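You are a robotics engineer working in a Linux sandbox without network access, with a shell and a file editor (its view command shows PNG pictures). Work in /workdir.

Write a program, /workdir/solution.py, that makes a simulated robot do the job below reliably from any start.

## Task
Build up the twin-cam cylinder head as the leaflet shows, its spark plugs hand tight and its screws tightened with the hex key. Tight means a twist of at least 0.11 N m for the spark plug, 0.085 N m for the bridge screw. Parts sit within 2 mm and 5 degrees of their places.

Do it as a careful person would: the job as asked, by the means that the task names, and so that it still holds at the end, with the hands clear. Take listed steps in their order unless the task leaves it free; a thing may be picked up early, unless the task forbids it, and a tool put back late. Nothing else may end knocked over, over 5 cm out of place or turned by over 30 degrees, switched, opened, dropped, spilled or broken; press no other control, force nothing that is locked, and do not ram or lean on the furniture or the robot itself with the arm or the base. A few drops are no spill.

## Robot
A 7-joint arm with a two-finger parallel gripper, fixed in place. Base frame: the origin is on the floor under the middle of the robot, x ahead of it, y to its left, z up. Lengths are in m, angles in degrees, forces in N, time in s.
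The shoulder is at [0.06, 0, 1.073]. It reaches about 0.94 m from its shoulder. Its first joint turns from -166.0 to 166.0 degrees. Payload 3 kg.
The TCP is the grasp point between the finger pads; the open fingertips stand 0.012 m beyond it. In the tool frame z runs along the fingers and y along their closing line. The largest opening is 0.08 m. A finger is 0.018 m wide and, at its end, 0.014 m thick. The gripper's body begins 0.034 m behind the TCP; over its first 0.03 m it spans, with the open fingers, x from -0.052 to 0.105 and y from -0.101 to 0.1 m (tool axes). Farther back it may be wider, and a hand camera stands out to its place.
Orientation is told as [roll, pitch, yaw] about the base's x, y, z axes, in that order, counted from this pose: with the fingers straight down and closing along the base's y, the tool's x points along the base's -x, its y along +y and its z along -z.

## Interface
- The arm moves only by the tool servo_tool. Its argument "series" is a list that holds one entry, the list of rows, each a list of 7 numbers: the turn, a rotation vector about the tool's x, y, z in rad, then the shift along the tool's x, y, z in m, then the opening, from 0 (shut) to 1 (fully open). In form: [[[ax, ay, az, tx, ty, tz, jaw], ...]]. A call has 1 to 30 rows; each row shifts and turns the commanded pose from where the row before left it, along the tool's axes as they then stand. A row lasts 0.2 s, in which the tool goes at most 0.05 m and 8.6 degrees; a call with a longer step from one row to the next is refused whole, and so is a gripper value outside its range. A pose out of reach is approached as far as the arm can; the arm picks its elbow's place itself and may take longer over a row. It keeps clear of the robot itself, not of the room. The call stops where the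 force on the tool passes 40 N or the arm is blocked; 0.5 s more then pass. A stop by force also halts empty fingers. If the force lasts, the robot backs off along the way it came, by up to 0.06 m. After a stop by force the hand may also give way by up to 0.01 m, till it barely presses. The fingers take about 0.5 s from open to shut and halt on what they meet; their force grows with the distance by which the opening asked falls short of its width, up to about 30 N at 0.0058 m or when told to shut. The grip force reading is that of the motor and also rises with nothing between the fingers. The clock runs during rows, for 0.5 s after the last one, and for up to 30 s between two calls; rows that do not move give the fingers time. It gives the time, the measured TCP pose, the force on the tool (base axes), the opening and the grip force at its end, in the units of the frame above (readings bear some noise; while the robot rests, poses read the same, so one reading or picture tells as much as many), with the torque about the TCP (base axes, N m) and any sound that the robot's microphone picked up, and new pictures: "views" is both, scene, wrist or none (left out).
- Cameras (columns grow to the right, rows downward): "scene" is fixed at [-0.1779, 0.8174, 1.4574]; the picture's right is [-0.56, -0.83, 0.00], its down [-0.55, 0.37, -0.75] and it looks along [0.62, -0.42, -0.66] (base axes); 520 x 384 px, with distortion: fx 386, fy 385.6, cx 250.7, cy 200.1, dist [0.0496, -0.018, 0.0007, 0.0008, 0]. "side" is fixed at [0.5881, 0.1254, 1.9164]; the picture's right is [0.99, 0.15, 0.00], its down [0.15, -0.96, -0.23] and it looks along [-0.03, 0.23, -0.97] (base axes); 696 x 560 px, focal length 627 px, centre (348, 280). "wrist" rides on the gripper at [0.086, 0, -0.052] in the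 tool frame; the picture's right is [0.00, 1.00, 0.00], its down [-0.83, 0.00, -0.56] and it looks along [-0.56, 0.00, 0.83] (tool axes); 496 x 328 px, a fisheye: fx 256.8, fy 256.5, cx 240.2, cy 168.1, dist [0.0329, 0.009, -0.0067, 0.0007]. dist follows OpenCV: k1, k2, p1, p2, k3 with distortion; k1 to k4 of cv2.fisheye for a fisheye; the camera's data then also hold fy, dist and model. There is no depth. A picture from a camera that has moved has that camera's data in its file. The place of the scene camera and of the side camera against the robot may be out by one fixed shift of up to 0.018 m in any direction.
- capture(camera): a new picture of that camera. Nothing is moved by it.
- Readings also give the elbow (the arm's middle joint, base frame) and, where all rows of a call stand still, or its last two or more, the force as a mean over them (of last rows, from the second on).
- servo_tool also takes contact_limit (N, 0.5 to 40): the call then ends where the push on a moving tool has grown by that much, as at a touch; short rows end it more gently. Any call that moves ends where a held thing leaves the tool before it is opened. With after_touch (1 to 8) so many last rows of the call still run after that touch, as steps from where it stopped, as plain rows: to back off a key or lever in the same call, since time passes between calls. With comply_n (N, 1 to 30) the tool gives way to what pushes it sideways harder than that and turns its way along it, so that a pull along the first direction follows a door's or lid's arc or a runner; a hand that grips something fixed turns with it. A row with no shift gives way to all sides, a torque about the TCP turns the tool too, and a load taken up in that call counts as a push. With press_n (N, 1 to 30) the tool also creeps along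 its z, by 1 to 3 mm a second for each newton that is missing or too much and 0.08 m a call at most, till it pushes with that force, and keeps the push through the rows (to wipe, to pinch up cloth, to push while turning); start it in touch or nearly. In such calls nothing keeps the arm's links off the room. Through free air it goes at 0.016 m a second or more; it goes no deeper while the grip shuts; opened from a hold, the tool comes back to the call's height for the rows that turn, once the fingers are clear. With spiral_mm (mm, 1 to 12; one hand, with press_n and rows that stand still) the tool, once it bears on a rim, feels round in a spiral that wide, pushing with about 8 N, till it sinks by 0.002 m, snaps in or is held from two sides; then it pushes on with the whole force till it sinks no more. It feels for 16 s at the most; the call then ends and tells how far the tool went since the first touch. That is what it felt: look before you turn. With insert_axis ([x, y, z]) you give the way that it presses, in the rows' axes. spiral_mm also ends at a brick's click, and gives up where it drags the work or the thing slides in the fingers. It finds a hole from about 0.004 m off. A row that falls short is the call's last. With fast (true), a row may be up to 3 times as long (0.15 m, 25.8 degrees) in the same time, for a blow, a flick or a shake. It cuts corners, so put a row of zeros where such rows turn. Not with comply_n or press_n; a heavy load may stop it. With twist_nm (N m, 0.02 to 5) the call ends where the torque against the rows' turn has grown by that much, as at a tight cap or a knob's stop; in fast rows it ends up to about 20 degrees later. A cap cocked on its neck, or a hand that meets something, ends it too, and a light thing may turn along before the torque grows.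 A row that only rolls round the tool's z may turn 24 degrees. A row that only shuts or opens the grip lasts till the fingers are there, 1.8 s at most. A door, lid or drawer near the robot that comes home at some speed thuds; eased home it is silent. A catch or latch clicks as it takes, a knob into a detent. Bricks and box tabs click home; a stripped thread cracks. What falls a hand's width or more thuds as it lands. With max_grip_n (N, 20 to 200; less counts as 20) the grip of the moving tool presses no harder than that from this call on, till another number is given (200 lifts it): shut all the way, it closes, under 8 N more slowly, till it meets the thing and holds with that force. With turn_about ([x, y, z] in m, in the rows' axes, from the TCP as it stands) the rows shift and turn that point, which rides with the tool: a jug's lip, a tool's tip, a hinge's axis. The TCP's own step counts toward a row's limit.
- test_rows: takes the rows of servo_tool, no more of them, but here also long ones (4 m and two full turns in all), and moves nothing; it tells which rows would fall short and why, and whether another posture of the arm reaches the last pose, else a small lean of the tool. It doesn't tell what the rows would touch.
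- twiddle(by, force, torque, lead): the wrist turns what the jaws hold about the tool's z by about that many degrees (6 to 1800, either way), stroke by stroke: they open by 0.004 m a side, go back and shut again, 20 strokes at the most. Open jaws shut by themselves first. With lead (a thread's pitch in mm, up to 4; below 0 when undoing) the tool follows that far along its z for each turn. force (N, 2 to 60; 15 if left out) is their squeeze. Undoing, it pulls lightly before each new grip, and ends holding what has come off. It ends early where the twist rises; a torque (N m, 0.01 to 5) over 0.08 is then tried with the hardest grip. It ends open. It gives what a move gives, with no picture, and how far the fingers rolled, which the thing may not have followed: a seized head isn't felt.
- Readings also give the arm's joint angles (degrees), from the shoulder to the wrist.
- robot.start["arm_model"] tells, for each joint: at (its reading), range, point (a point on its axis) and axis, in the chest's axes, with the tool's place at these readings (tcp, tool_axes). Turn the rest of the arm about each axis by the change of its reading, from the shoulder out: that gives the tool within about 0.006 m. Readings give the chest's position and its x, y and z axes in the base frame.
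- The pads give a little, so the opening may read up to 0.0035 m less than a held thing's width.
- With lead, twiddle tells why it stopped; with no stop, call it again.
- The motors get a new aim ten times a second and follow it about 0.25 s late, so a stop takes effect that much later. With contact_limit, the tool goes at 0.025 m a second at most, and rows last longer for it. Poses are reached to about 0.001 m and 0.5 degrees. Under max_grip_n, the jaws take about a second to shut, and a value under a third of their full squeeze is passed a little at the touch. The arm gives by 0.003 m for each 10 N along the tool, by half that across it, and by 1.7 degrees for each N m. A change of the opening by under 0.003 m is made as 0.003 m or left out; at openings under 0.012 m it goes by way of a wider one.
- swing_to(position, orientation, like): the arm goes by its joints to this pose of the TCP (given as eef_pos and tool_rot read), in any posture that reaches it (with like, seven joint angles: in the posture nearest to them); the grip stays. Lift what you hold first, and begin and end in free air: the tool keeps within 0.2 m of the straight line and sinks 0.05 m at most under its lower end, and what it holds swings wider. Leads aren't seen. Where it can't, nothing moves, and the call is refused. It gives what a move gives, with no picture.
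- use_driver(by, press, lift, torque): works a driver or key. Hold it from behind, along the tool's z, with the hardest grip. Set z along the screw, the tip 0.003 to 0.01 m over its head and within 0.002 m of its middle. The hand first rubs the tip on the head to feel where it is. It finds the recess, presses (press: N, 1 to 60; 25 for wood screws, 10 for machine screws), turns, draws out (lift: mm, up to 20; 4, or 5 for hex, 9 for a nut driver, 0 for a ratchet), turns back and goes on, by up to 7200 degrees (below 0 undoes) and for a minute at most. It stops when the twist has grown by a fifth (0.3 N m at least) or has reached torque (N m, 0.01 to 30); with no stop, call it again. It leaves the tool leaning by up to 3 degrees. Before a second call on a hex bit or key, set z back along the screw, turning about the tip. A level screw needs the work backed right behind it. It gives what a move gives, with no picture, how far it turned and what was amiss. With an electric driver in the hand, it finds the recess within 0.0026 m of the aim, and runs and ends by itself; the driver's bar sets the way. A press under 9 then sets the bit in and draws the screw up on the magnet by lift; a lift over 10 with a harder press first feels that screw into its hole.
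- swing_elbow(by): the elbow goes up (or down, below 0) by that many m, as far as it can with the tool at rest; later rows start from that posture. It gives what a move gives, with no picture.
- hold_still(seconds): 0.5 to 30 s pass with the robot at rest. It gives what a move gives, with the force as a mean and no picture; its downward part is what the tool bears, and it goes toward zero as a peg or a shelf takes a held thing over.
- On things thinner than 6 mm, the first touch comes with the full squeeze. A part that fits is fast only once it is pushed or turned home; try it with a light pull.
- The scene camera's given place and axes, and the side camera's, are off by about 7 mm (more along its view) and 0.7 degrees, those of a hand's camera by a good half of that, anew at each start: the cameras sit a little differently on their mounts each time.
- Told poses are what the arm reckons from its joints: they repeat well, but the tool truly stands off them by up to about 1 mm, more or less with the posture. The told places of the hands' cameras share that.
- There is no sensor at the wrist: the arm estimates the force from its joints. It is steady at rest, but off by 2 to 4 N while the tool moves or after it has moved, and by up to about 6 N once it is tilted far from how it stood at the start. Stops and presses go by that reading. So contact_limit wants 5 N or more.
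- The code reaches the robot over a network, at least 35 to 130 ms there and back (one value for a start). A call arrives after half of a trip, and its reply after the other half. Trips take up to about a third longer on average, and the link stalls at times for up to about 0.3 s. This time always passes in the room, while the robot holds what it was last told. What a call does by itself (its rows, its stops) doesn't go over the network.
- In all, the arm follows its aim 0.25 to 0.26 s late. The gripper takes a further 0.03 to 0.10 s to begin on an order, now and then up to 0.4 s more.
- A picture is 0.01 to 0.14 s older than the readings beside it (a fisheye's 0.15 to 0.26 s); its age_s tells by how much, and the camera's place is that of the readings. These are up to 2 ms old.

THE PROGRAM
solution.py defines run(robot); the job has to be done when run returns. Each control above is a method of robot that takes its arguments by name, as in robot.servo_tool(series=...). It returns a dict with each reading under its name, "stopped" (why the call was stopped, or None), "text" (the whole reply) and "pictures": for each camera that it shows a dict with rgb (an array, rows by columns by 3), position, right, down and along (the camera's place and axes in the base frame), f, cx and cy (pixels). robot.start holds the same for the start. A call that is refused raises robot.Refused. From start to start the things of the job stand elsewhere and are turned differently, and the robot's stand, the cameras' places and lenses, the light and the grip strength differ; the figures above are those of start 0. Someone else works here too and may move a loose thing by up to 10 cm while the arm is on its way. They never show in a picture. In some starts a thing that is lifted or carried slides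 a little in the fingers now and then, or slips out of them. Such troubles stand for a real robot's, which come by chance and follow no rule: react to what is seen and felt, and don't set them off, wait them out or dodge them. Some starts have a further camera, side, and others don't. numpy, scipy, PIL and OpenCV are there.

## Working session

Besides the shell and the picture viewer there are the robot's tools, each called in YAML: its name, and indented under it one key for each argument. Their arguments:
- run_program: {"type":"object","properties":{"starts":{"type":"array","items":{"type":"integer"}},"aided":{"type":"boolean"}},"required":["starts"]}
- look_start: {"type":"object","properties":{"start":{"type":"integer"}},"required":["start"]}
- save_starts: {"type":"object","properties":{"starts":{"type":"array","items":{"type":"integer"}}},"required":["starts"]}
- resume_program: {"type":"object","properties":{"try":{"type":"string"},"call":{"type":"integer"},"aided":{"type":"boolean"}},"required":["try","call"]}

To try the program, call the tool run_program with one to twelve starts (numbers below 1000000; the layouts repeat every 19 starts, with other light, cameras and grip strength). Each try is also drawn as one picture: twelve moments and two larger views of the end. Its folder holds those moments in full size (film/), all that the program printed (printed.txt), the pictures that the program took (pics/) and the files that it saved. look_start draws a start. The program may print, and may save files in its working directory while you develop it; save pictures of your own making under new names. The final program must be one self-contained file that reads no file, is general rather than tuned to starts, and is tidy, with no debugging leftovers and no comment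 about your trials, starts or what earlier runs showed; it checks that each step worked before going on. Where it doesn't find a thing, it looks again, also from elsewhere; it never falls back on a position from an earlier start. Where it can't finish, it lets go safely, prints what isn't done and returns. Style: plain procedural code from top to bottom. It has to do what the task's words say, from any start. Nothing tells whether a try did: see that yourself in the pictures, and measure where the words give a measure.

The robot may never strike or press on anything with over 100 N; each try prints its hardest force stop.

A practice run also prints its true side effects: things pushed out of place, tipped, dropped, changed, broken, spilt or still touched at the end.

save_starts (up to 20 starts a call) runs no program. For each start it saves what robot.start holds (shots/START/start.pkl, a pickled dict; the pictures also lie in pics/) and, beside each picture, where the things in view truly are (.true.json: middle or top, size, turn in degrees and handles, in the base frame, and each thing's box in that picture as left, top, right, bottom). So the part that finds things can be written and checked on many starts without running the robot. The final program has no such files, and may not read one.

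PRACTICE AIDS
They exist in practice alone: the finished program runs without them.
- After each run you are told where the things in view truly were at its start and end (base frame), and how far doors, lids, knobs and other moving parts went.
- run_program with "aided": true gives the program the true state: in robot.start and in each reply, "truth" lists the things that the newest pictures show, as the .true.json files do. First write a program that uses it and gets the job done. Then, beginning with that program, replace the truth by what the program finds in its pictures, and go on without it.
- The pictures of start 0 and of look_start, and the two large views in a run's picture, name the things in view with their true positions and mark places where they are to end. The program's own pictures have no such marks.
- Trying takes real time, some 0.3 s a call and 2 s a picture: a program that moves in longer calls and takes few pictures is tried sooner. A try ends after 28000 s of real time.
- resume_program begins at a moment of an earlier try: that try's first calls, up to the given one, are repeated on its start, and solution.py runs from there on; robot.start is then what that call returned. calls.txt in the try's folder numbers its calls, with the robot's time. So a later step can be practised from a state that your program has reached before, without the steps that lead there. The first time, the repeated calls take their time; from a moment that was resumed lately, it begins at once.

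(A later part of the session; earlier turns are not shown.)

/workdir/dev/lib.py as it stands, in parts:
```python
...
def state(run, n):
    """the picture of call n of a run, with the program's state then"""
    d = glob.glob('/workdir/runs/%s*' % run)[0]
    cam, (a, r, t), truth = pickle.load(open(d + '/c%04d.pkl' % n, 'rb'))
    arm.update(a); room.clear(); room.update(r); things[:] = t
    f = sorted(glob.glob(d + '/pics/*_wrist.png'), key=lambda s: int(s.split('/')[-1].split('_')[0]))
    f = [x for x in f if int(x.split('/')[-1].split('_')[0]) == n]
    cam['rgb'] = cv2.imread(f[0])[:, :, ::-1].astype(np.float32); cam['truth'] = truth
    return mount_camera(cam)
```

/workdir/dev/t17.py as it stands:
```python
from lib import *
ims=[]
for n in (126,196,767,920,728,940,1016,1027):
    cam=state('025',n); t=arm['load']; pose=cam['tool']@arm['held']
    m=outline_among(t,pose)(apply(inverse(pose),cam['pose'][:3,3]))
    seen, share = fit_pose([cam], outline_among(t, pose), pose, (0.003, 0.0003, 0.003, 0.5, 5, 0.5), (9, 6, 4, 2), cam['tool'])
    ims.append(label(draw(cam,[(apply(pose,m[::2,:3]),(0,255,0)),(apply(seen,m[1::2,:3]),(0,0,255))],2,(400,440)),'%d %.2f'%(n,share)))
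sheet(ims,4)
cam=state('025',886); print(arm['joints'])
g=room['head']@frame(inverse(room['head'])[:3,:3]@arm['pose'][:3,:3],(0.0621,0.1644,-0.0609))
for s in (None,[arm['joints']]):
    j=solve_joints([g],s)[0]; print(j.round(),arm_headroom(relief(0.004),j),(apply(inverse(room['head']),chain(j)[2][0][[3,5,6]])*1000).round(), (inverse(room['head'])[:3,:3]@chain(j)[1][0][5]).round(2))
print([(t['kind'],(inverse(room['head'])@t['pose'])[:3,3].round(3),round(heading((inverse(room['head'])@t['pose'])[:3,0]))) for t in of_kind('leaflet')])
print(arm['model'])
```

View /tmp/a.png

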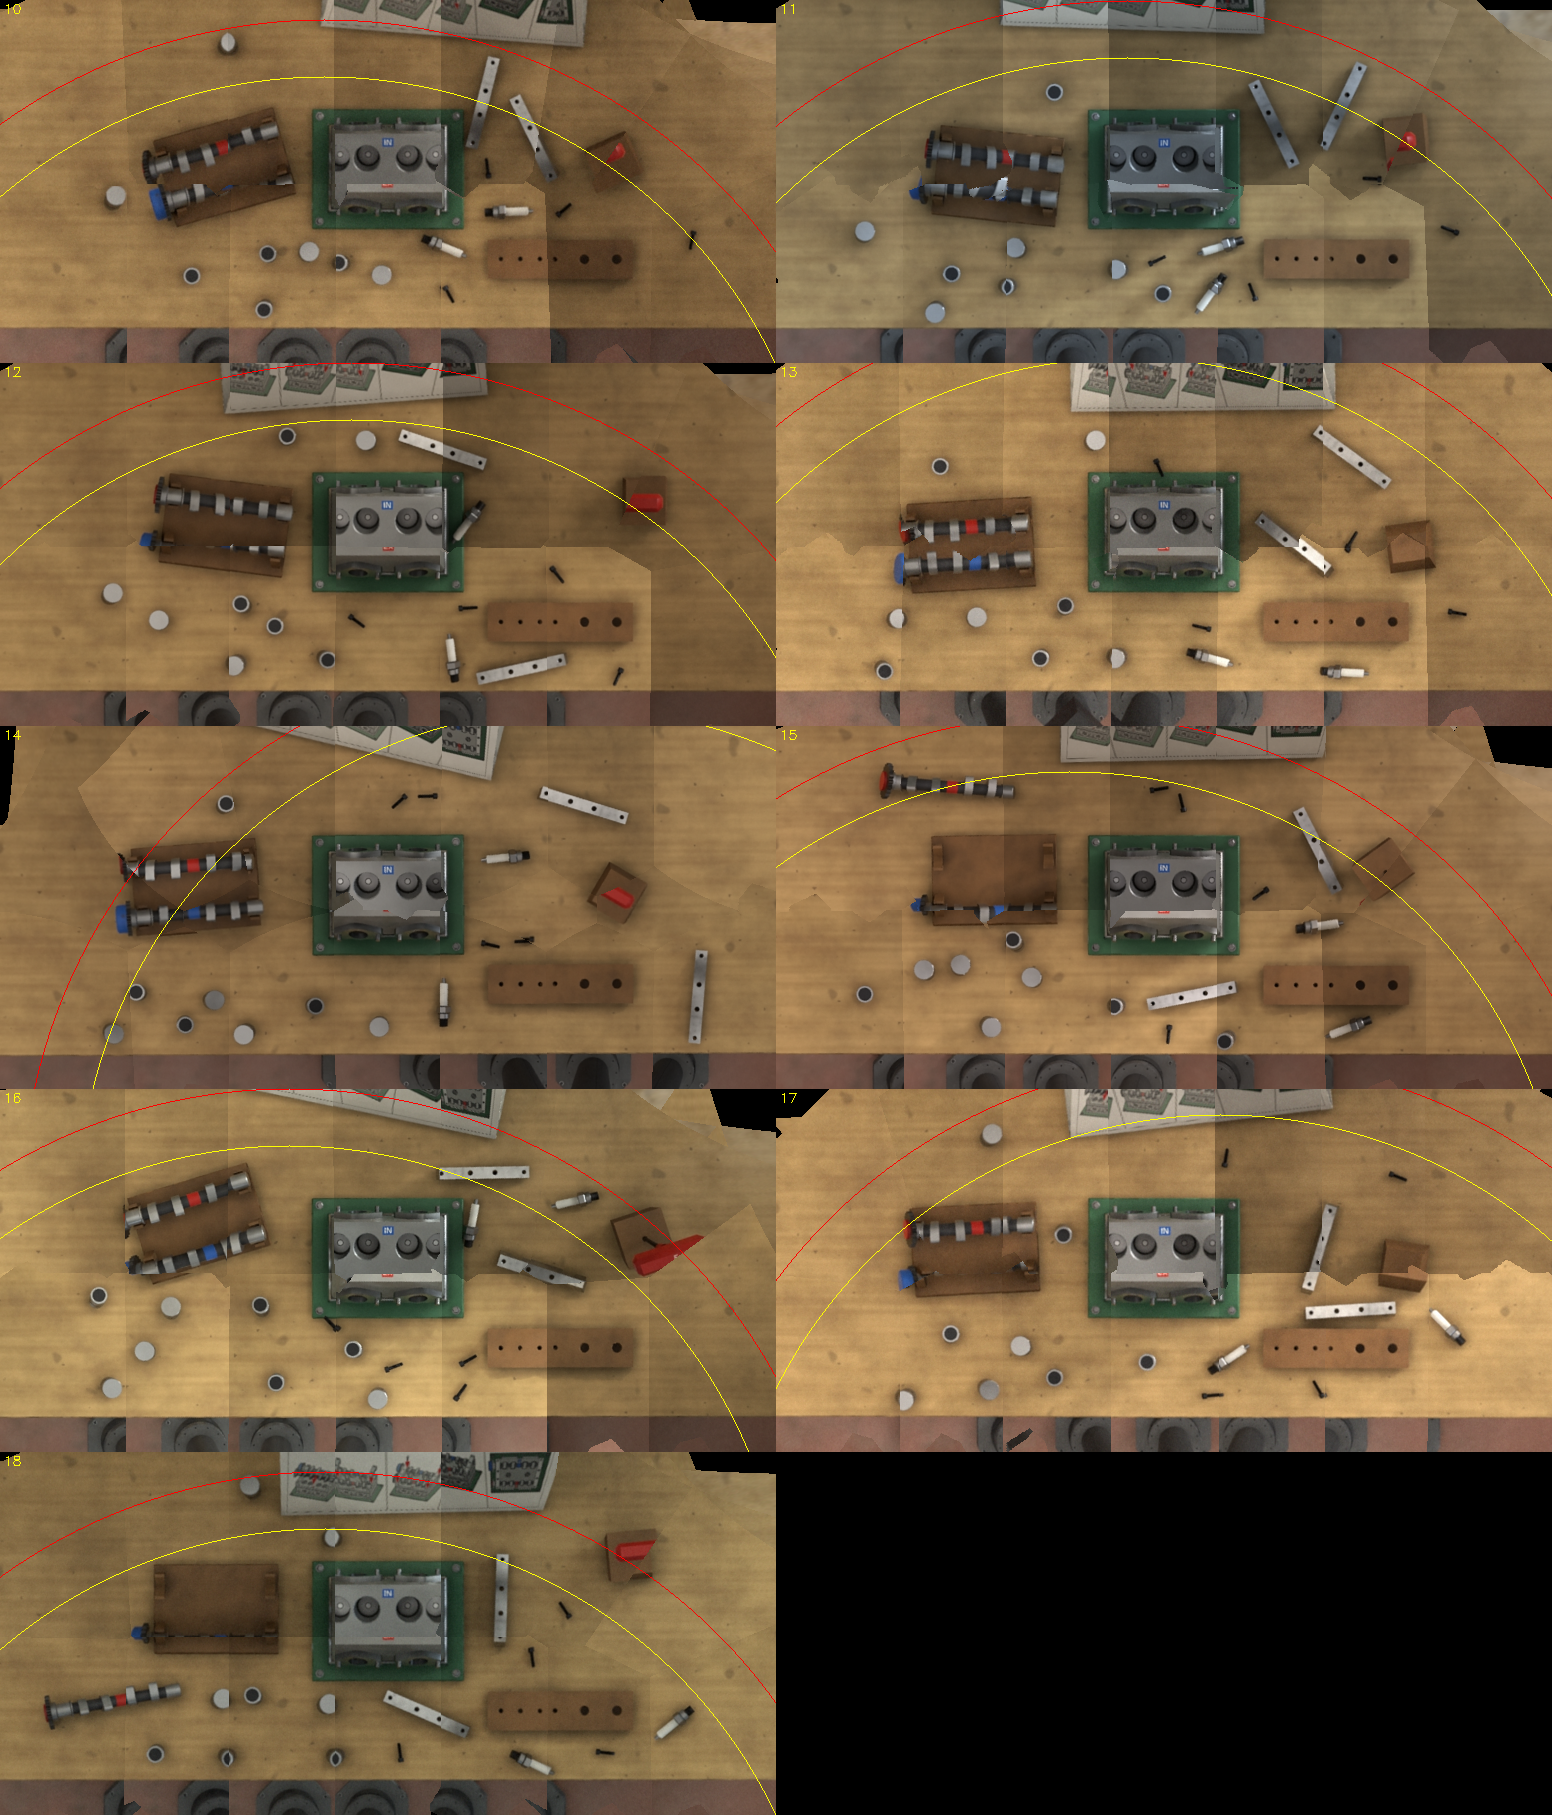

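```bash
cd /workdir; export OMP_NUM_THREADS=1 OPENBLAS_NUM_THREADS=1; rm -f /tmp/a.png; ls runs/025_start14/pics | grep png | head -5; ls runs/025_start14/pics | grep -c png;  ls runs/025_start14/c[01]* | head -4;  ls runs/025_start14/c[01]* | wc -l; ls runs/025_start14/pics | grep png | sort -n | tail -2; ls runs/025_start14/c[01]* | tail -2
```

```text
000_scene.png
000_side.png
000_wrist.png
002_wrist.png
005_wrist.png
192
runs/025_start14/c0002.pkl
runs/025_start14/c0004.pkl
runs/025_start14/c0006.pkl
runs/025_start14/c0008.pkl
189
1099_wrist.png
1109_wrist.png
runs/025_start14/c1037.pkl
runs/025_start14/c1047.pkl
```

```bash
cd /workdir/dev; export OMP_NUM_THREADS=1 OPENBLAS_NUM_THREADS=1; python3 - <<'E'
s=open('lib.py').read()
s=s.replace("""    f = [x for x in f if int(x.split('/')[-1].split('_')[0]) == n]
""","""    cs = sorted(glob.glob(d + '/c[0-9]*.pkl')); f = [f[cs.index(d + '/c%04d.pkl' % n) - len(cs)]]
""")
open('lib.py','w').write(s)
E
python3 t17.py
```

```text
[  27.9   44.5   -8.3   99.2   -0.9   25.1 -154.7]
[[  22.   49.   -3.   96.  -10.   23. -148.]] [0.02988696] [[ 192. -227.  394.]
 [ 100.   43.  125.]
 [  60.  142.   37.]] [-0.87 -0.48 -0.13]
[[  28.   50.   -8.   96.   -1.   23. -154.]] [0.04172873] [[ 174. -235.  393.]
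 [  92.   39.  124.]
 [  60.  142.   37.]] [-0.92 -0.39 -0.11]
[('leaflet', array([-0.039,  0.234, -0.082]), -14)]
{'at': [46.12, -10.63, 0.12, 132.87, 0.02, 57.79, 46.21], 'range': [[-164.0, 164.0], [-99.0, 99.0], [-164.0, 164.0], [6.0, 174.0], [-164.0, 164.0], [-33.0, 179.0], [-209.0, 119.0]], 'point': [[0.06, 0.0, 0.0], [0.06, 0.0, 0.0], [0.0196, -0.042, 0.3106], [0.0757, 0.0165, 0.3258], [0.3308, 0.2829, 0.1907], [0.3308, 0.2829, 0.1907], [0.3917, 0.3463, 0.0837]], 'axis': [[0.0, 0.0, 1.0], [-0.7208, 0.6932, 0.0], [-0.1279, -0.133, 0.9828], [-0.7222, 0.6917, -0.0004], [0.5853, 0.6107, -0.5334], [-0.722, 0.6919, 0.0], [-0.0003, -0.0004, -1.0]], 'slides': [False, False, False, False, False, False, False], 'tcp': [0.3917, 0.3463, -0.0163], 'tool_axes': [[-1.0, -0.0002, 0.0003], [-0.0002, 1.0, -0.0004], [-0.0003, -0.0004, -1.0]]}
```

View /tmp/a.png

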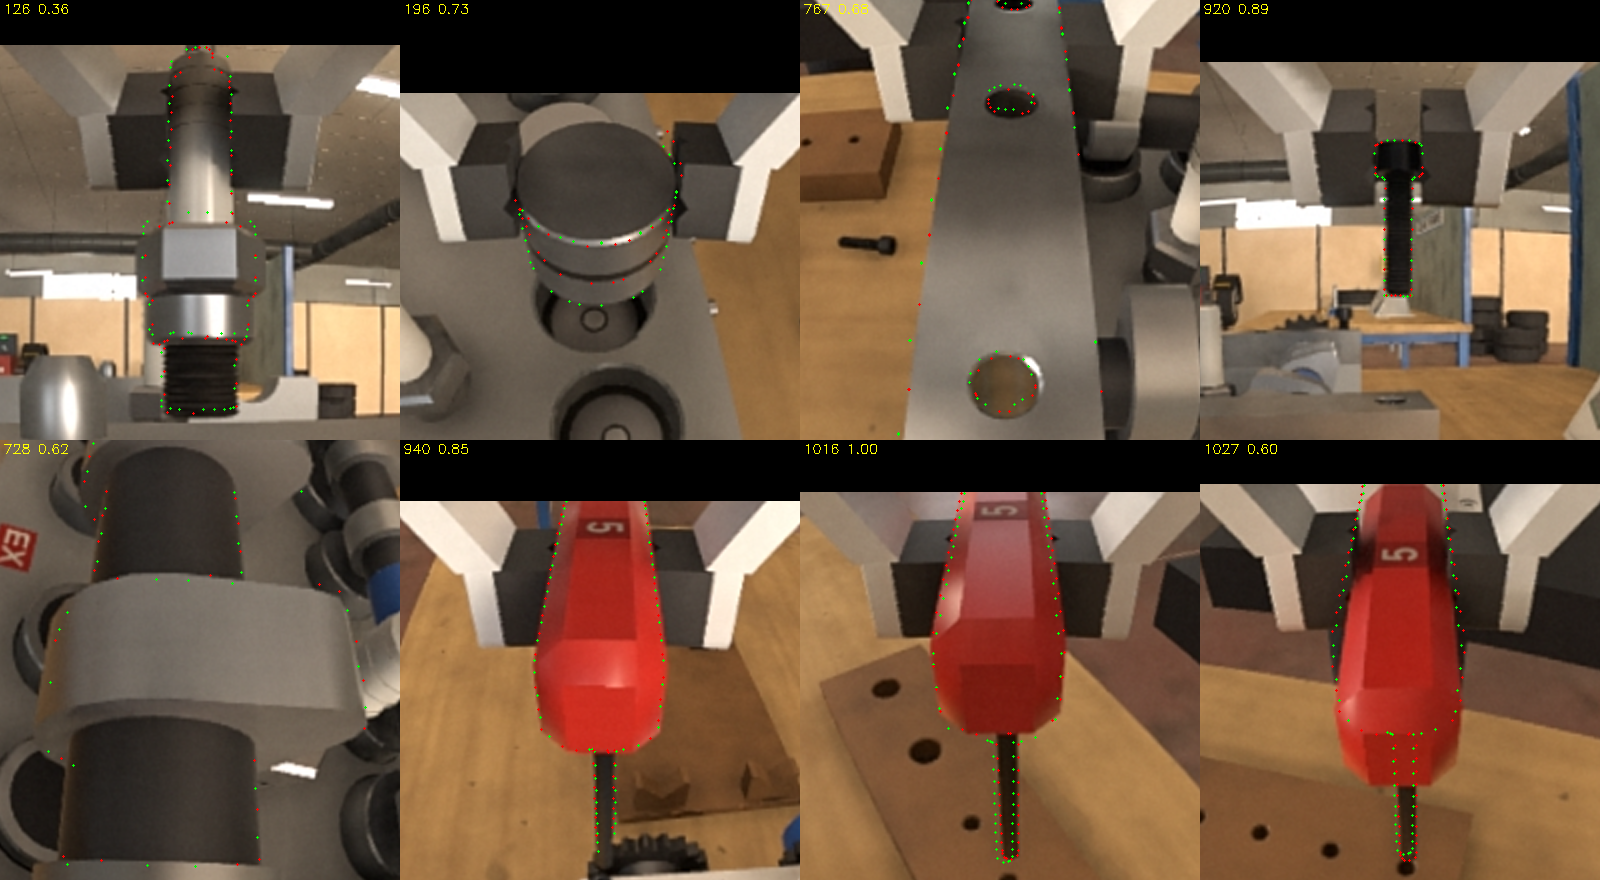

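```bash
cd /workdir && wc -l src/* && cat src/10_geometry* src/20_arm*
```

```text
  154 src/10_geometry.py
  142 src/20_arm.py
   90 src/30_edges.py
  144 src/35_shapes.py
  131 src/40_head.py
   34 src/45_find_head.py
  235 src/50_survey.py
  212 src/60_plan.py
   80 src/65_move.py
  250 src/70_handle.py
  142 src/80_job.py
 1614 total
"""Builds up the twin-cam cylinder head: plugs, tappets, camshafts, bridges, screws.

Lengths are in m and angles in degrees; a pose is a 4 x 4 matrix in the base frame.
"""
import cv2
import numpy as np
from scipy.ndimage import gaussian_filter1d, maximum_filter1d
from scipy.optimize import least_squares
from scipy.spatial import ConvexHull
from scipy.spatial.transform import Rotation

X, Y, Z = np.eye(3)
SHOULDER = np.array([0.06, 0.0, 1.073])

arm = {}        # the robot, its newest readings and its kinematics
room = {}       # the camera's mount, the head's pose, the bench's height
things = []     # what has been found: kind, pose, and whether it is fitted


class Trouble(Exception):
    """A step did not work out, and may be tried again."""


class Lost(Exception):
    """The job cannot be finished."""


# ---------------------------------------------------------------- poses

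def unit(v):
    v = np.asarray(v, float)
    return v / (np.linalg.norm(v, axis=-1, keepdims=True) + 1e-12)


def frame(rotation=np.eye(3), place=(0, 0, 0)):
    pose = np.eye(4)
    pose[:3, :3], pose[:3, 3] = rotation, place
    return pose


def shift(*place):
    return frame(place=np.ravel(place))


def turn(axis, degrees):
    return frame(Rotation.from_rotvec(unit(axis) * np.radians(degrees)).as_matrix())


def nudge(x):
    """The pose of a shift x[:3] and a rotation vector x[3:6] (rad)."""
    return frame(Rotation.from_rotvec(x[3:6]).as_matrix(), x[:3])


def inverse(pose):
    return np.linalg.inv(pose)


def apply(pose, points):
    return np.asarray(points, float) @ pose[:3, :3].T + pose[:3, 3]


def angle(a, b):
    return np.degrees(np.arccos(np.clip((unit(a) * unit(b)).sum(-1), -1, 1)))


def heading(v):
    return np.degrees(np.arctan2(v[1], v[0]))


def wrap(degrees):
    return (degrees + 180) % 360 - 180


def azimuth(place):
    return heading(place - SHOULDER)


def radius(place):
    return np.linalg.norm((place - SHOULDER)[..., :2], axis=-1)


def apart(a, b):
    """How far two poses differ: m and degrees."""
    d = inverse(a) @ b
    return np.linalg.norm(d[:3, 3]), np.degrees(Rotation.from_matrix(d[:3, :3]).magnitude())


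def swing(a, b):
    """The shortest turn that takes direction a to direction b."""
    across = np.cross(a, b)
    return turn(across if np.linalg.norm(across) > 1e-9 else X, angle(a, b))


DOWN = turn(Y, 180)     # the tool with its fingers straight down


def posture(place, spin, lean=0.0):
    """A tool pose: spun from the radial direction, its fingers leaning outward."""
    return shift(place) @ turn(Z, azimuth(place)) @ turn(Y, -lean) @ turn(Z, spin) @ DOWN


# ---------------------------------------------------------------- cameras

def camera(picture):
    axes = np.array([picture['right'], picture['down'], picture['along']], float).T
    return dict(rgb=picture['rgb'].astype(np.float32),
                pose=frame(Rotation.from_matrix(axes).as_matrix(), picture['position']),
                focal=np.array([picture['f'], picture.get('fy', picture['f'])]),
                centre=np.array([picture['cx'], picture['cy']]),
                dist=np.array(picture.get('dist', np.zeros(5)), float),
                fisheye=picture.get('model') == 'fisheye')


def project(cam, points):
    q = apply(inverse(cam['pose']), points)
    k, r = cam['dist'], np.hypot(q[..., 0], q[..., 1]) + 1e-12
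    if cam['fisheye']:
        t = np.minimum(np.arctan2(r, q[..., 2]), 1.45)
        bent = t * (1 + k[0] * t ** 2 + k[1] * t ** 4 + k[2] * t ** 6 + k[3] * t ** 8)
    else:
        t = np.minimum(r / np.maximum(q[..., 2], 1e-6), 1.5)
        bent = t * (1 + k[0] * t ** 2 + k[1] * t ** 4)
    return cam['centre'] + cam['focal'] * q[..., :2] * (bent / r)[..., None]


def rays(cam, pixels):
    u = (np.asarray(pixels, float) - cam['centre']) / cam['focal']
    k, bent = cam['dist'], np.linalg.norm(u, axis=-1) + 1e-12
    t = bent
    for _ in range(8):
        higher = k[2] * t ** 6 + k[3] * t ** 8 if cam['fisheye'] else 0
        t = bent / (1 + k[0] * t ** 2 + k[1] * t ** 4 + higher)
    t = t if cam['fisheye'] else np.arctan(t)
    local = np.concatenate([u * (np.sin(t) / bent)[..., None], np.cos(t)[..., None]], -1)
    return local @ cam['pose'][:3, :3].T


def on_level(cam, pixels, z):
    way, eye = rays(cam, pixels), cam['pose'][:3, 3]
    return eye + way * ((z - eye[2]) / np.minimum(way[..., 2], -1e-3))[..., None]


def sample(image, pixels):
    """The image's values at these pixels; zero outside it."""
    flat = pixels.reshape(-1, pixels.shape[-2], 2).astype(np.float32)
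    values = cv2.remap(image, flat[..., 0], flat[..., 1], cv2.INTER_LINEAR)
    return values.reshape(pixels.shape[:-1] + image.shape[2:])


def grid(half_x, half_y, step):
    x, y = np.meshgrid(np.arange(-half_x, half_x + step / 2, step), np.arange(-half_y, half_y + step / 2, step))
    return np.stack([x, y, 0 * x], -1)


# ---------------------------------------------------------------- the arm

def call(name, **arguments):
    """Use one of the robot's controls and keep its readings."""
    try:
        reply = getattr(arm['robot'], name)(**arguments)
    except arm['robot'].Refused as refusal:
        raise Trouble(refusal)
    take_readings(reply)
    return reply


def take_readings(reply):
    if 'eef_pos' in reply:
        rotation = Rotation.from_euler('xyz', reply['tool_rot'], degrees=True).as_matrix()
        arm.update(pose=frame(rotation, reply['eef_pos']) @ DOWN, opening=reply['opening'],
                   force=np.array(reply['wrist_force']), joints=np.array(reply['joint angles']))


def chain(joints):
    """Tool poses, joint axes and joint points for rows of joint angles."""
    model = arm['model']
    rotation, offset = np.tile(np.eye(3), (len(joints), 1, 1)), np.tile(arm['chest'], (len(joints), 1))
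    axes, points = [], []
    for j in range(7):
        axes.append(rotation @ unit(model['axis'][j]))
        points.append(rotation @ np.array(model['point'][j]) + offset)
        step = Rotation.from_rotvec(axes[j] * np.radians(joints[:, j:j + 1] - model['at'][j])).as_matrix()
        rotation = step @ rotation
        offset = np.einsum('nij,nj->ni', step, offset - points[j]) + points[j]
    poses = np.tile(np.eye(4), (len(joints), 1, 1))
    poses[:, :3, :3] = rotation @ Rotation.from_matrix(np.array(model['tool_axes']).T).as_matrix()
    poses[:, :3, 3] = rotation @ np.array(model['tcp']) + offset
    return poses, np.stack(axes, 1), np.stack(points, 1)


def spin_of(pose):
    """The tool's turn about its own axis, counted from the radial direction, within the last joint's range."""
    upright = swing(pose[:3, 2], -Z) @ pose
    return wrap(heading(-upright[:3, 0]) - azimuth(pose[:3, 3]) - 45) + 45


def solve_joints(poses, seeds=None):
    """Joint angles, elbow up, for each tool pose, and whether the pose is reached well inside the joints' ranges."""
    poses = np.array(poses)
    low, high = np.array(arm['model']['range']).T + [[7], [-7]]
    high[3], low[3] = 168, 29
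    easy = np.array([[azimuth(p[:3, 3]), 30, 0, 105, 0, 50, -spin_of(p)] for p in poses])
    joints = np.clip(easy if seeds is None else seeds, low, high)
    for n in range(45):
        now, axes, points = chain(joints)
        miss = np.concatenate([poses[:, :3, 3] - now[:, :3, 3], 0.2 * Rotation.from_matrix(
            poses[:, :3, :3] @ now[:, :3, :3].transpose(0, 2, 1)).as_rotvec()], 1)
        slope = np.concatenate([np.cross(axes, now[:, None, :3, 3] - points), 0.2 * axes], 2).transpose(0, 2, 1)
        pull = np.radians(easy - joints) * np.array([0.1, 0, 0.3, 0, 0.05, 0, 0]) * (n < 25 and seeds is None)
        free = np.ones_like(joints)
        for _ in range(2):
            used = slope * free[:, None]
            rest = miss - np.einsum('nij,nj->ni', used, pull)
            gain = np.linalg.solve(used @ used.transpose(0, 2, 1) + 2e-4 * np.eye(6), rest[..., None])
            step = np.degrees((used.transpose(0, 2, 1) @ gain)[..., 0] + pull * free)
            free = free * ~(((joints <= low) & (step < 0)) | ((joints >= high) & (step > 0)))
        step *= np.minimum(1, 15 / (np.abs(step).max(1, keepdims=True) + 1e-9))
        joints = np.clip(joints + step, low, high)
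    return joints, np.linalg.norm(miss, axis=1) < 0.0004


def rows_along(poses, step=0.04, start=None):
    """Rows that take the tool through these poses in straight lines."""
    rows, here = [], arm['pose'] if start is None else start
    for goal in poses:
        spin = Rotation.from_matrix(here[:3, :3].T @ goal[:3, :3]).as_rotvec()
        way = goal[:3, 3] - here[:3, 3]
        n = int(max(1, np.ceil(np.linalg.norm(way) / step), np.ceil(np.degrees(np.linalg.norm(spin)) / 8)))
        for i in range(n):
            axes = here[:3, :3] @ Rotation.from_rotvec(spin * i / n).as_matrix()
            rows.append([*map(float, spin / n), *map(float, axes.T @ way / n), arm['jaw']])
        here = goal
    return rows


def still(n=1):
    return [[0.0] * 6 + [arm['jaw']] for _ in range(n)]


def send(rows, **options):
    for i in range(0, len(rows), 30):
        reply = call('servo_tool', series=[rows[i:i + 30]], **options)
        if reply['stopped']:
            break
    return reply


def move(*poses, step=0.04):
    """Go through free air in straight lines."""
    for way in (poses, poses[-1:]):
        reply = send(rows_along(way, step))
        off, askew = apart(arm['pose'], poses[-1])
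        if reply['stopped'] or off > 0.03:
            break
        if off < 0.004 and askew < 2:
            return
    raise Trouble('the arm did not get there: %s' % reply['stopped'])


def settle(goal, tolerance=0.0004):
    """Come to a pose exactly. The arm ignores very short steps, so it comes in anew from a little above."""
    for _ in range(4):
        off, askew = apart(arm['pose'], goal)
        if off < tolerance and askew < 0.3:
            return
        above = shift(0, 0, 0.004) @ goal
        wide = [above @ turn((1, 1, 1), 1.5)] if askew >= 0.3 else []
        if send(rows_along(wide + [above, goal]) + still())['stopped']:
            raise Trouble('the arm met something')


def set_jaws(opening, **options):
    arm['jaw'] = float(np.clip(opening / 0.08, 0, 1))
    return send(still(3), **options)


def lower(goal, limit=6):
    """Go slowly to a pose, and stop at a touch. Tells how far above that pose the tool ends."""
    for _ in range(2):
        way = arm['pose'][:3, 3] - goal[:3, 3]
        near = shift(way * min(1, 0.008 / np.linalg.norm(way))) @ goal
        rows = rows_along([near], 0.004) if np.linalg.norm(way) > 0.009 else []
        send(rows + rows_along([goal], 0.0015, near if rows else None), contact_limit=limit)
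        short = arm['pose'][2, 3] - goal[2, 3]
        if short < 0.002:
            break
    return short


def push_down(force, rows=None, **options):
    """Press straight down with a force, through some rows or at rest."""
    return send(rows or still(8), press_n=force, insert_axis=(-arm['pose'][2, :3]).tolist(), **options)


def rise(height, way=Z):
    move(shift(height * way) @ arm['pose'], step=0.015)
```

```bash
cd /workdir && cat src/30_edges* src/35_shapes*
```

```text
# ---------------------------------------------------------------- fitting outlines to pictures
# A mark is a row of nine numbers: a point of an outline, the outline's direction there, and the
# change of colour that is to be expected from its left side to its right side.

LIGHTER = np.full(3, 3 ** -0.5)
WARMER = unit([1, 0.2, -1.2])


def line_marks(a, b, change, n):
    a, b = np.array(a, float), np.array(b, float)
    points = a + ((np.arange(n) + 0.5) / n)[:, None] * (b - a)
    return np.hstack([points, np.tile(unit(b - a), (n, 1)), np.tile(change, (n, 1))])


def ring_marks(centre, r, change, n):
    """Marks round a level circle; the change is from inside to outside."""
    a = np.linspace(0, 2 * np.pi, n, endpoint=False)
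    out = np.stack([np.cos(a), np.sin(a), 0 * a], 1)
    return np.hstack([centre + r * out, np.cross(Z, out), np.tile(change, (n, 1))])


def rectangle_marks(centre, half_x, half_y, change, step):
    """Marks round a level rectangle; the change is from inside to outside."""
    corners = centre + np.array([[-1, -1, 0], [1, -1, 0], [1, 1, 0], [-1, 1, 0]]) * [half_x, half_y, 0]
    return np.vstack([line_marks(a, b, change, max(3, int(np.linalg.norm(b - a) / step)))
                      for a, b in zip(corners, np.roll(corners, -1, 0))])


def find_edges(cam, marks, pose, reach):
    """Look across each mark for its edge. Gives the pixels found, their normals, which marks show, and which were found."""
    at = project(cam, apply(pose, marks[:, :3]))
    along = unit(project(cam, apply(pose, marks[:, :3] + 1e-4 * marks[:, 3:6])) - at)
    across = np.stack([-along[:, 1], along[:, 0]], 1)
    steps = np.arange(-reach - 2, reach + 2.01, 0.25)
    profile = sample(cam['rgb'], at[:, None] + steps[None, :, None] * across[:, None])
    slope = 4 * gaussian_filter1d((profile * marks[:, None, 6:]).sum(2), 2.5, axis=1, order=1)[:, 7:-7]
    steps, every = steps[7:-7], np.arange(len(at))
    peaks = (slope[:, 1:-1] >= slope[:, :-2]) & (slope[:, 1:-1] >= slope[:, 2:])
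    best = (slope[:, 1:-1] * peaks * np.exp(-0.5 * (steps[1:-1] / reach) ** 2)).argmax(1) + 1
    before, top, after = slope[every, best - 1], slope[every, best], slope[every, best + 1]
    offset = steps[best] + 0.125 * np.clip((before - after) / np.minimum(before - 2 * top + after, -1e-6), -2, 2)
    shows = sample(cam['clear'], at[None])[0] > 0.99
    return at + offset[:, None] * across, across, shows, shows & peaks[every, best - 1] & (top > 4)


def fit_pose(cams, outline, pose, slack, reaches=(6, 4, 2.5, 2), axes=None):
    """Move a pose so that the outline lies on edges in the pictures.

    outline(eye) gives the marks as seen from a point in the thing's own frame. slack tells how far the
    pose may be out: three shifts (m) and three turns (degrees) along the axes, about their origin.
    Gives the pose, and the share of the marks in view that lie on an edge.
    """
    axes = shift(pose[:3, 3]) if axes is None else axes
    scale = np.concatenate([slack[:3], np.radians(slack[3:])])
    local, x, share = inverse(axes) @ pose, np.zeros(6), 0.0
    for reach in reaches:
        seen, shown = [], 0
        for cam in cams:
            marks = outline(apply(inverse(pose), cam['pose'][:3, 3]))
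            pixels, across, shows, found = find_edges(cam, marks, pose, reach)
            seen.append((cam, marks[found, :3], pixels[found], across[found]))
            shown += shows.sum()

        def misses(x):
            moved = axes @ nudge(x * scale) @ local
            return np.concatenate([((project(c, apply(moved, p)) - q) * n).sum(1) for c, p, q, n in seen])

        if len(misses(x)) < 8:
            return pose, 0.0
        for _ in range(5):
            miss = misses(x)
            slope = np.stack([(misses(x + 1e-3 * e) - miss) / 1e-3 for e in np.eye(6)], 1)
            weighted = slope.T / (1 + (miss / (0.25 * reach)) ** 2)
            x = x - np.linalg.solve(weighted @ slope + np.eye(6), weighted @ miss + x)
        pose = axes @ nudge(x * scale) @ local
        share = (np.abs(misses(x)) < 0.9).sum() / max(shown, 1)
    return pose, share


def best_shift(cam, marks, pose, reach):
    """The shift in pixels that brings the marks onto the strongest edges."""
    at = project(cam, apply(pose, marks[:, :3]))
    along = unit(project(cam, apply(pose, marks[:, :3] + 1e-4 * marks[:, 3:6])) - at)
    across = 2 * np.stack([-along[:, 1], along[:, 0]], 1)
    soft = cv2.GaussianBlur(cam['rgb'], (0, 0), 1.2)
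    shifts = grid(reach, reach, 1)[..., :2].reshape(-1, 1, 2)
    change = ((sample(soft, at + across + shifts) - sample(soft, at - across + shifts)) * marks[:, 6:]).sum(2)
    return shifts[(np.clip(change, -50, 50) * sample(cam['clear'], at + shifts)).sum(1).argmax(), 0]


# ---------------------------------------------------------------- the shapes of things
# A shape is a list of convex solids, given in mm in the thing's own frame.

WOOD, BLACK, STEEL, WHITE, BLUE, RED, BROWN, GREEN, FLOOR, MIRROR = range(10)
COLOURS = np.array([[62, 46, 25], [8, 8, 8], [45, 45, 45], [90, 88, 82], [12, 28, 62], [62, 12, 12], [42, 26, 15], [12, 32, 16], [35, 25, 22], [30, 24, 15]])


def solid(corners, colour):
    """A convex solid: its corners, its planes, and points along its edges with the two normals that meet there."""
    corners = np.array(corners, float) / 1000
    hull = ConvexHull(corners)
    edges = []
    for face, neighbours in enumerate(hull.neighbors):
        for k, other in enumerate(neighbours):
            first, second = hull.equations[[face, other], :3]
            if other > face and first @ second < 0.9999:
                a, b = corners[np.delete(hull.simplices[face], k)]
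                n = int(np.clip(np.linalg.norm(b - a) / 0.002, 1, 30))
                edges += [[*(a + (i + 0.5) / n * (b - a)), *unit(b - a), *first, *second] for i in range(n)]
    return dict(corners=corners, planes=np.unique(hull.equations.round(6), axis=0), edges=np.array(edges), colour=colour)


def box(low, high, colour):
    return solid([(x, y, z) for x in (low[0], high[0]) for y in (low[1], high[1]) for z in (low[2], high[2])], colour)


def circle(r, sides=20):
    a = np.linspace(0, 2 * np.pi, sides, endpoint=False)
    return r * np.stack([np.cos(a), np.sin(a)], 1)


def post(low, high, r, colour, at=(0, 0), top_r=None):
    """A cylinder or cone along z."""
    return solid([(*(p + at), z) for z, size in ((low, r), (high, top_r or r)) for p in circle(size)], colour)


def bar(low, high, section, colour):
    """A prism along x."""
    return solid([(x, *p) for x in (low, high) for p in section], colour)


def lobe(middle, toward):
    nose = 15 * np.array([np.sin(np.radians(toward)), np.cos(np.radians(toward))])
    return bar(middle - 6.2, middle + 6.2, [*circle(12), *(circle(5, 12) + nose)], STEEL)


def camshaft(colour, hub, timing):
    return ([bar(-78, -8.3, circle(8.8), BLACK), bar(-8.3, 8.3, circle(9), colour), bar(8.3, 78, circle(8.8), BLACK),
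             bar(78, 99.3, circle(11), STEEL), bar(-101, -78, circle(11), STEEL), bar(-106.5, -100, circle(14), STEEL),
             bar(-112, -106.5, circle(25.5), BLACK), bar(-112 - hub, -112, circle(20), colour)]
            + [lobe(x, timing * np.sign(x)) for x in (-59.5, -24.5, 24.5, 59.5)])


def tappet(r):
    return [post(0, 23.9, r, MIRROR), post(23.9, 24, r, STEEL)]


OCTAGON = np.array([(y * a, z * b) for y, z in ((8.2, 6), (4.6, 9.7)) for a in (-1, 1) for b in (-1, 1)])
SHAPES = {
    'plug': [post(0, 12.8, 6.6, BLACK), post(12.8, 21.7, 8.9, STEEL), post(21.7, 32.6, 10.3, STEEL),
             post(32.6, 67.7, 6, WHITE), post(67.7, 75.8, 2.5, STEEL)],
    'large tappet': tappet(15),
    'small tappet': tappet(13) + [post(23, 24.1, 9.75, BLACK)],
    'inlet cam': camshaft(BLUE, 14, -44),
    'exhaust cam': camshaft(RED, 1.5, 44),
    'bridge': [box((-9, -72, 0), (9, 72, 17.9), MIRROR), box((-9, -72, 17.9), (9, 72, 18), STEEL)]
              + [post(17, 18.1, r, BLACK, (0, y)) for y, r in ((-64, 2.9), (-19, 3.5), (19, 3.5), (64, 2.9))],
    'screw': [post(0, 24.8, 2.75, BLACK), post(24.8, 30.6, 4.8, BLACK)],
    'key': [solid([(x * a, *(p * size)) for x, size in ((33.2, 1), (36.7, 0.6)) for a in (-1, 1) for p in OCTAGON], RED),
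            post(-24.5, -9, 4.5, RED, top_r=8), post(-102, -24.5, 2.6, BLACK)],
    'stand': [box((-35, -35, 0), (35, 35, 40), BROWN)],
    'block': [box((-115, -30, 0), (115, 30, 20), BROWN)]
             + [post(19, 20.1, r, BLACK, (x, 0)) for x, r in ((-95, 3.2), (-65, 3.2), (-35, 3.2), (-5, 3.2), (40, 7), (90, 7))],
    'rack': [box((-100, -70, 0), (100, 70, 8), BROWN)]
            + [bar(x - 6.5, x + 6.5, [(y, 0), (y, 20.5), (y + 15 * a, 35.5), (y + 18 * a, 34), (y + 18 * a, 0)], BROWN)
               for x in (-88, 88) for y in (-40, 40) for a in (-1, 1)],
    'leaflet': [bar(-210, 210, [(2, 0), (0, 3), (166, 249), (168, 246)], WHITE)],
    'head': [box((-121, -96, -82), (121, 96, -73), GREEN), box((-94, -67, -73), (94, 67, -16), STEEL), box((-97.5, -72, -16), (97.5, 72, 0), STEEL)]
            + [part for a in (-1, 1) for b in (-1, 1) for part in (
                post(-73, -66, 6.5, STEEL, (109 * a, 84 * b)), post(22, 31, 3.5, STEEL, (88 * a, 19 * b)),
                box((79 * a, 0, 0), (97.5 * a, 72 * b, 22.5), STEEL), box((8 * a, 66 * b, -59), (76 * a, 77 * b, -21), STEEL),
                box((11 * a, 77 * b, -43), (17 * a, 88 * b, -37), STEEL), box((67 * a, 77 * b, -43), (73 * a, 88 * b, -37), STEEL))],
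}


def corners_of(kind):
    return np.vstack([part['corners'] for part in SHAPES[kind]])


def size_of(kind):
    return np.ptp(corners_of(kind), axis=0).max()


def middle_of(kind, pose):
    return apply(pose, (corners_of(kind).min(0) + corners_of(kind).max(0)) / 2)


def cast(shape, origins, ways):
    """For each ray, how far it goes till it meets the shape (infinity if it does not), and the colour there."""
    far = np.full(np.broadcast(origins, ways).shape[:-1], np.inf)
    colour = np.full(far.shape, WOOD)
    for part in shape:
        normals, offsets = part['planes'][:, :3], part['planes'][:, 3]
        facing = ways @ normals.T + 1e-12
        meets = -(origins @ normals.T + offsets) / facing
        entry = np.where(facing < 0, meets, -np.inf).max(-1)
        nearer = (entry < np.where(facing > 0, meets, np.inf).min(-1)) & (entry < far) & (entry > 0)
        far[nearer], colour[nearer] = entry[nearer], part['colour']
    return far, colour


def outline_of(shape, eye, others=()):
    """Marks along the edges at which the colour changes, as seen from a point in the shape's frame.

    Others are further shapes, with their poses in that frame, which may hide it or stand behind it.
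    """
    edges = np.vstack([part['edges'] for part in shape])
    sight = edges[:, :3] - eye
    first, second = (edges[:, 6:9] * sight).sum(1), (edges[:, 9:] * sight).sum(1)
    sharp = (edges[:, 6:9] * edges[:, 9:]).sum(1) < 0.8
    keep = (first * second < 0) | (sharp & (first < 0))
    edges, sight = edges[keep], sight[keep]
    side = 0.0004 * unit(np.cross(sight, edges[:, 3:6]))
    ways = unit(np.stack([sight, sight - side, sight + side]))
    far, colour = cast(shape, eye, ways)
    own = np.isfinite(far[1:]).any(0)
    for other, pose in others:
        depth, tint = cast(other, apply(inverse(pose), eye), ways @ pose[:3, :3])
        far, colour = np.minimum(far, depth), np.where(depth < far, tint, colour)
    faint = (colour[1] == colour[2]) | np.isin(colour[1:], (WOOD, MIRROR)).all(0)
    keep = (far[0] > np.linalg.norm(sight, axis=1) - 0.0005) & own & ~faint
    return np.hstack([edges[:, :6], unit(COLOURS[colour[2]] - COLOURS[colour[1]])])[keep]


def surface_of(kind):
    return np.vstack([part['edges'][::2, :3] for part in SHAPES[kind]] + [corners_of(kind)])


def outline_among(thing, pose, shape=None):
    """The outline of a thing in a pose, among the things near it, as a function of the eye's place."""
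    others = [(SHAPES[other['kind']], inverse(pose) @ other['pose']) for other in things
              if other is not thing and other is not arm['load'] and np.linalg.norm(other['pose'][:3, 3] - pose[:3, 3])
              < 0.08 + (size_of(other['kind']) + size_of(thing['kind'])) / 2]
    return lambda eye: outline_of(shape or SHAPES[thing['kind']], eye, others)
```

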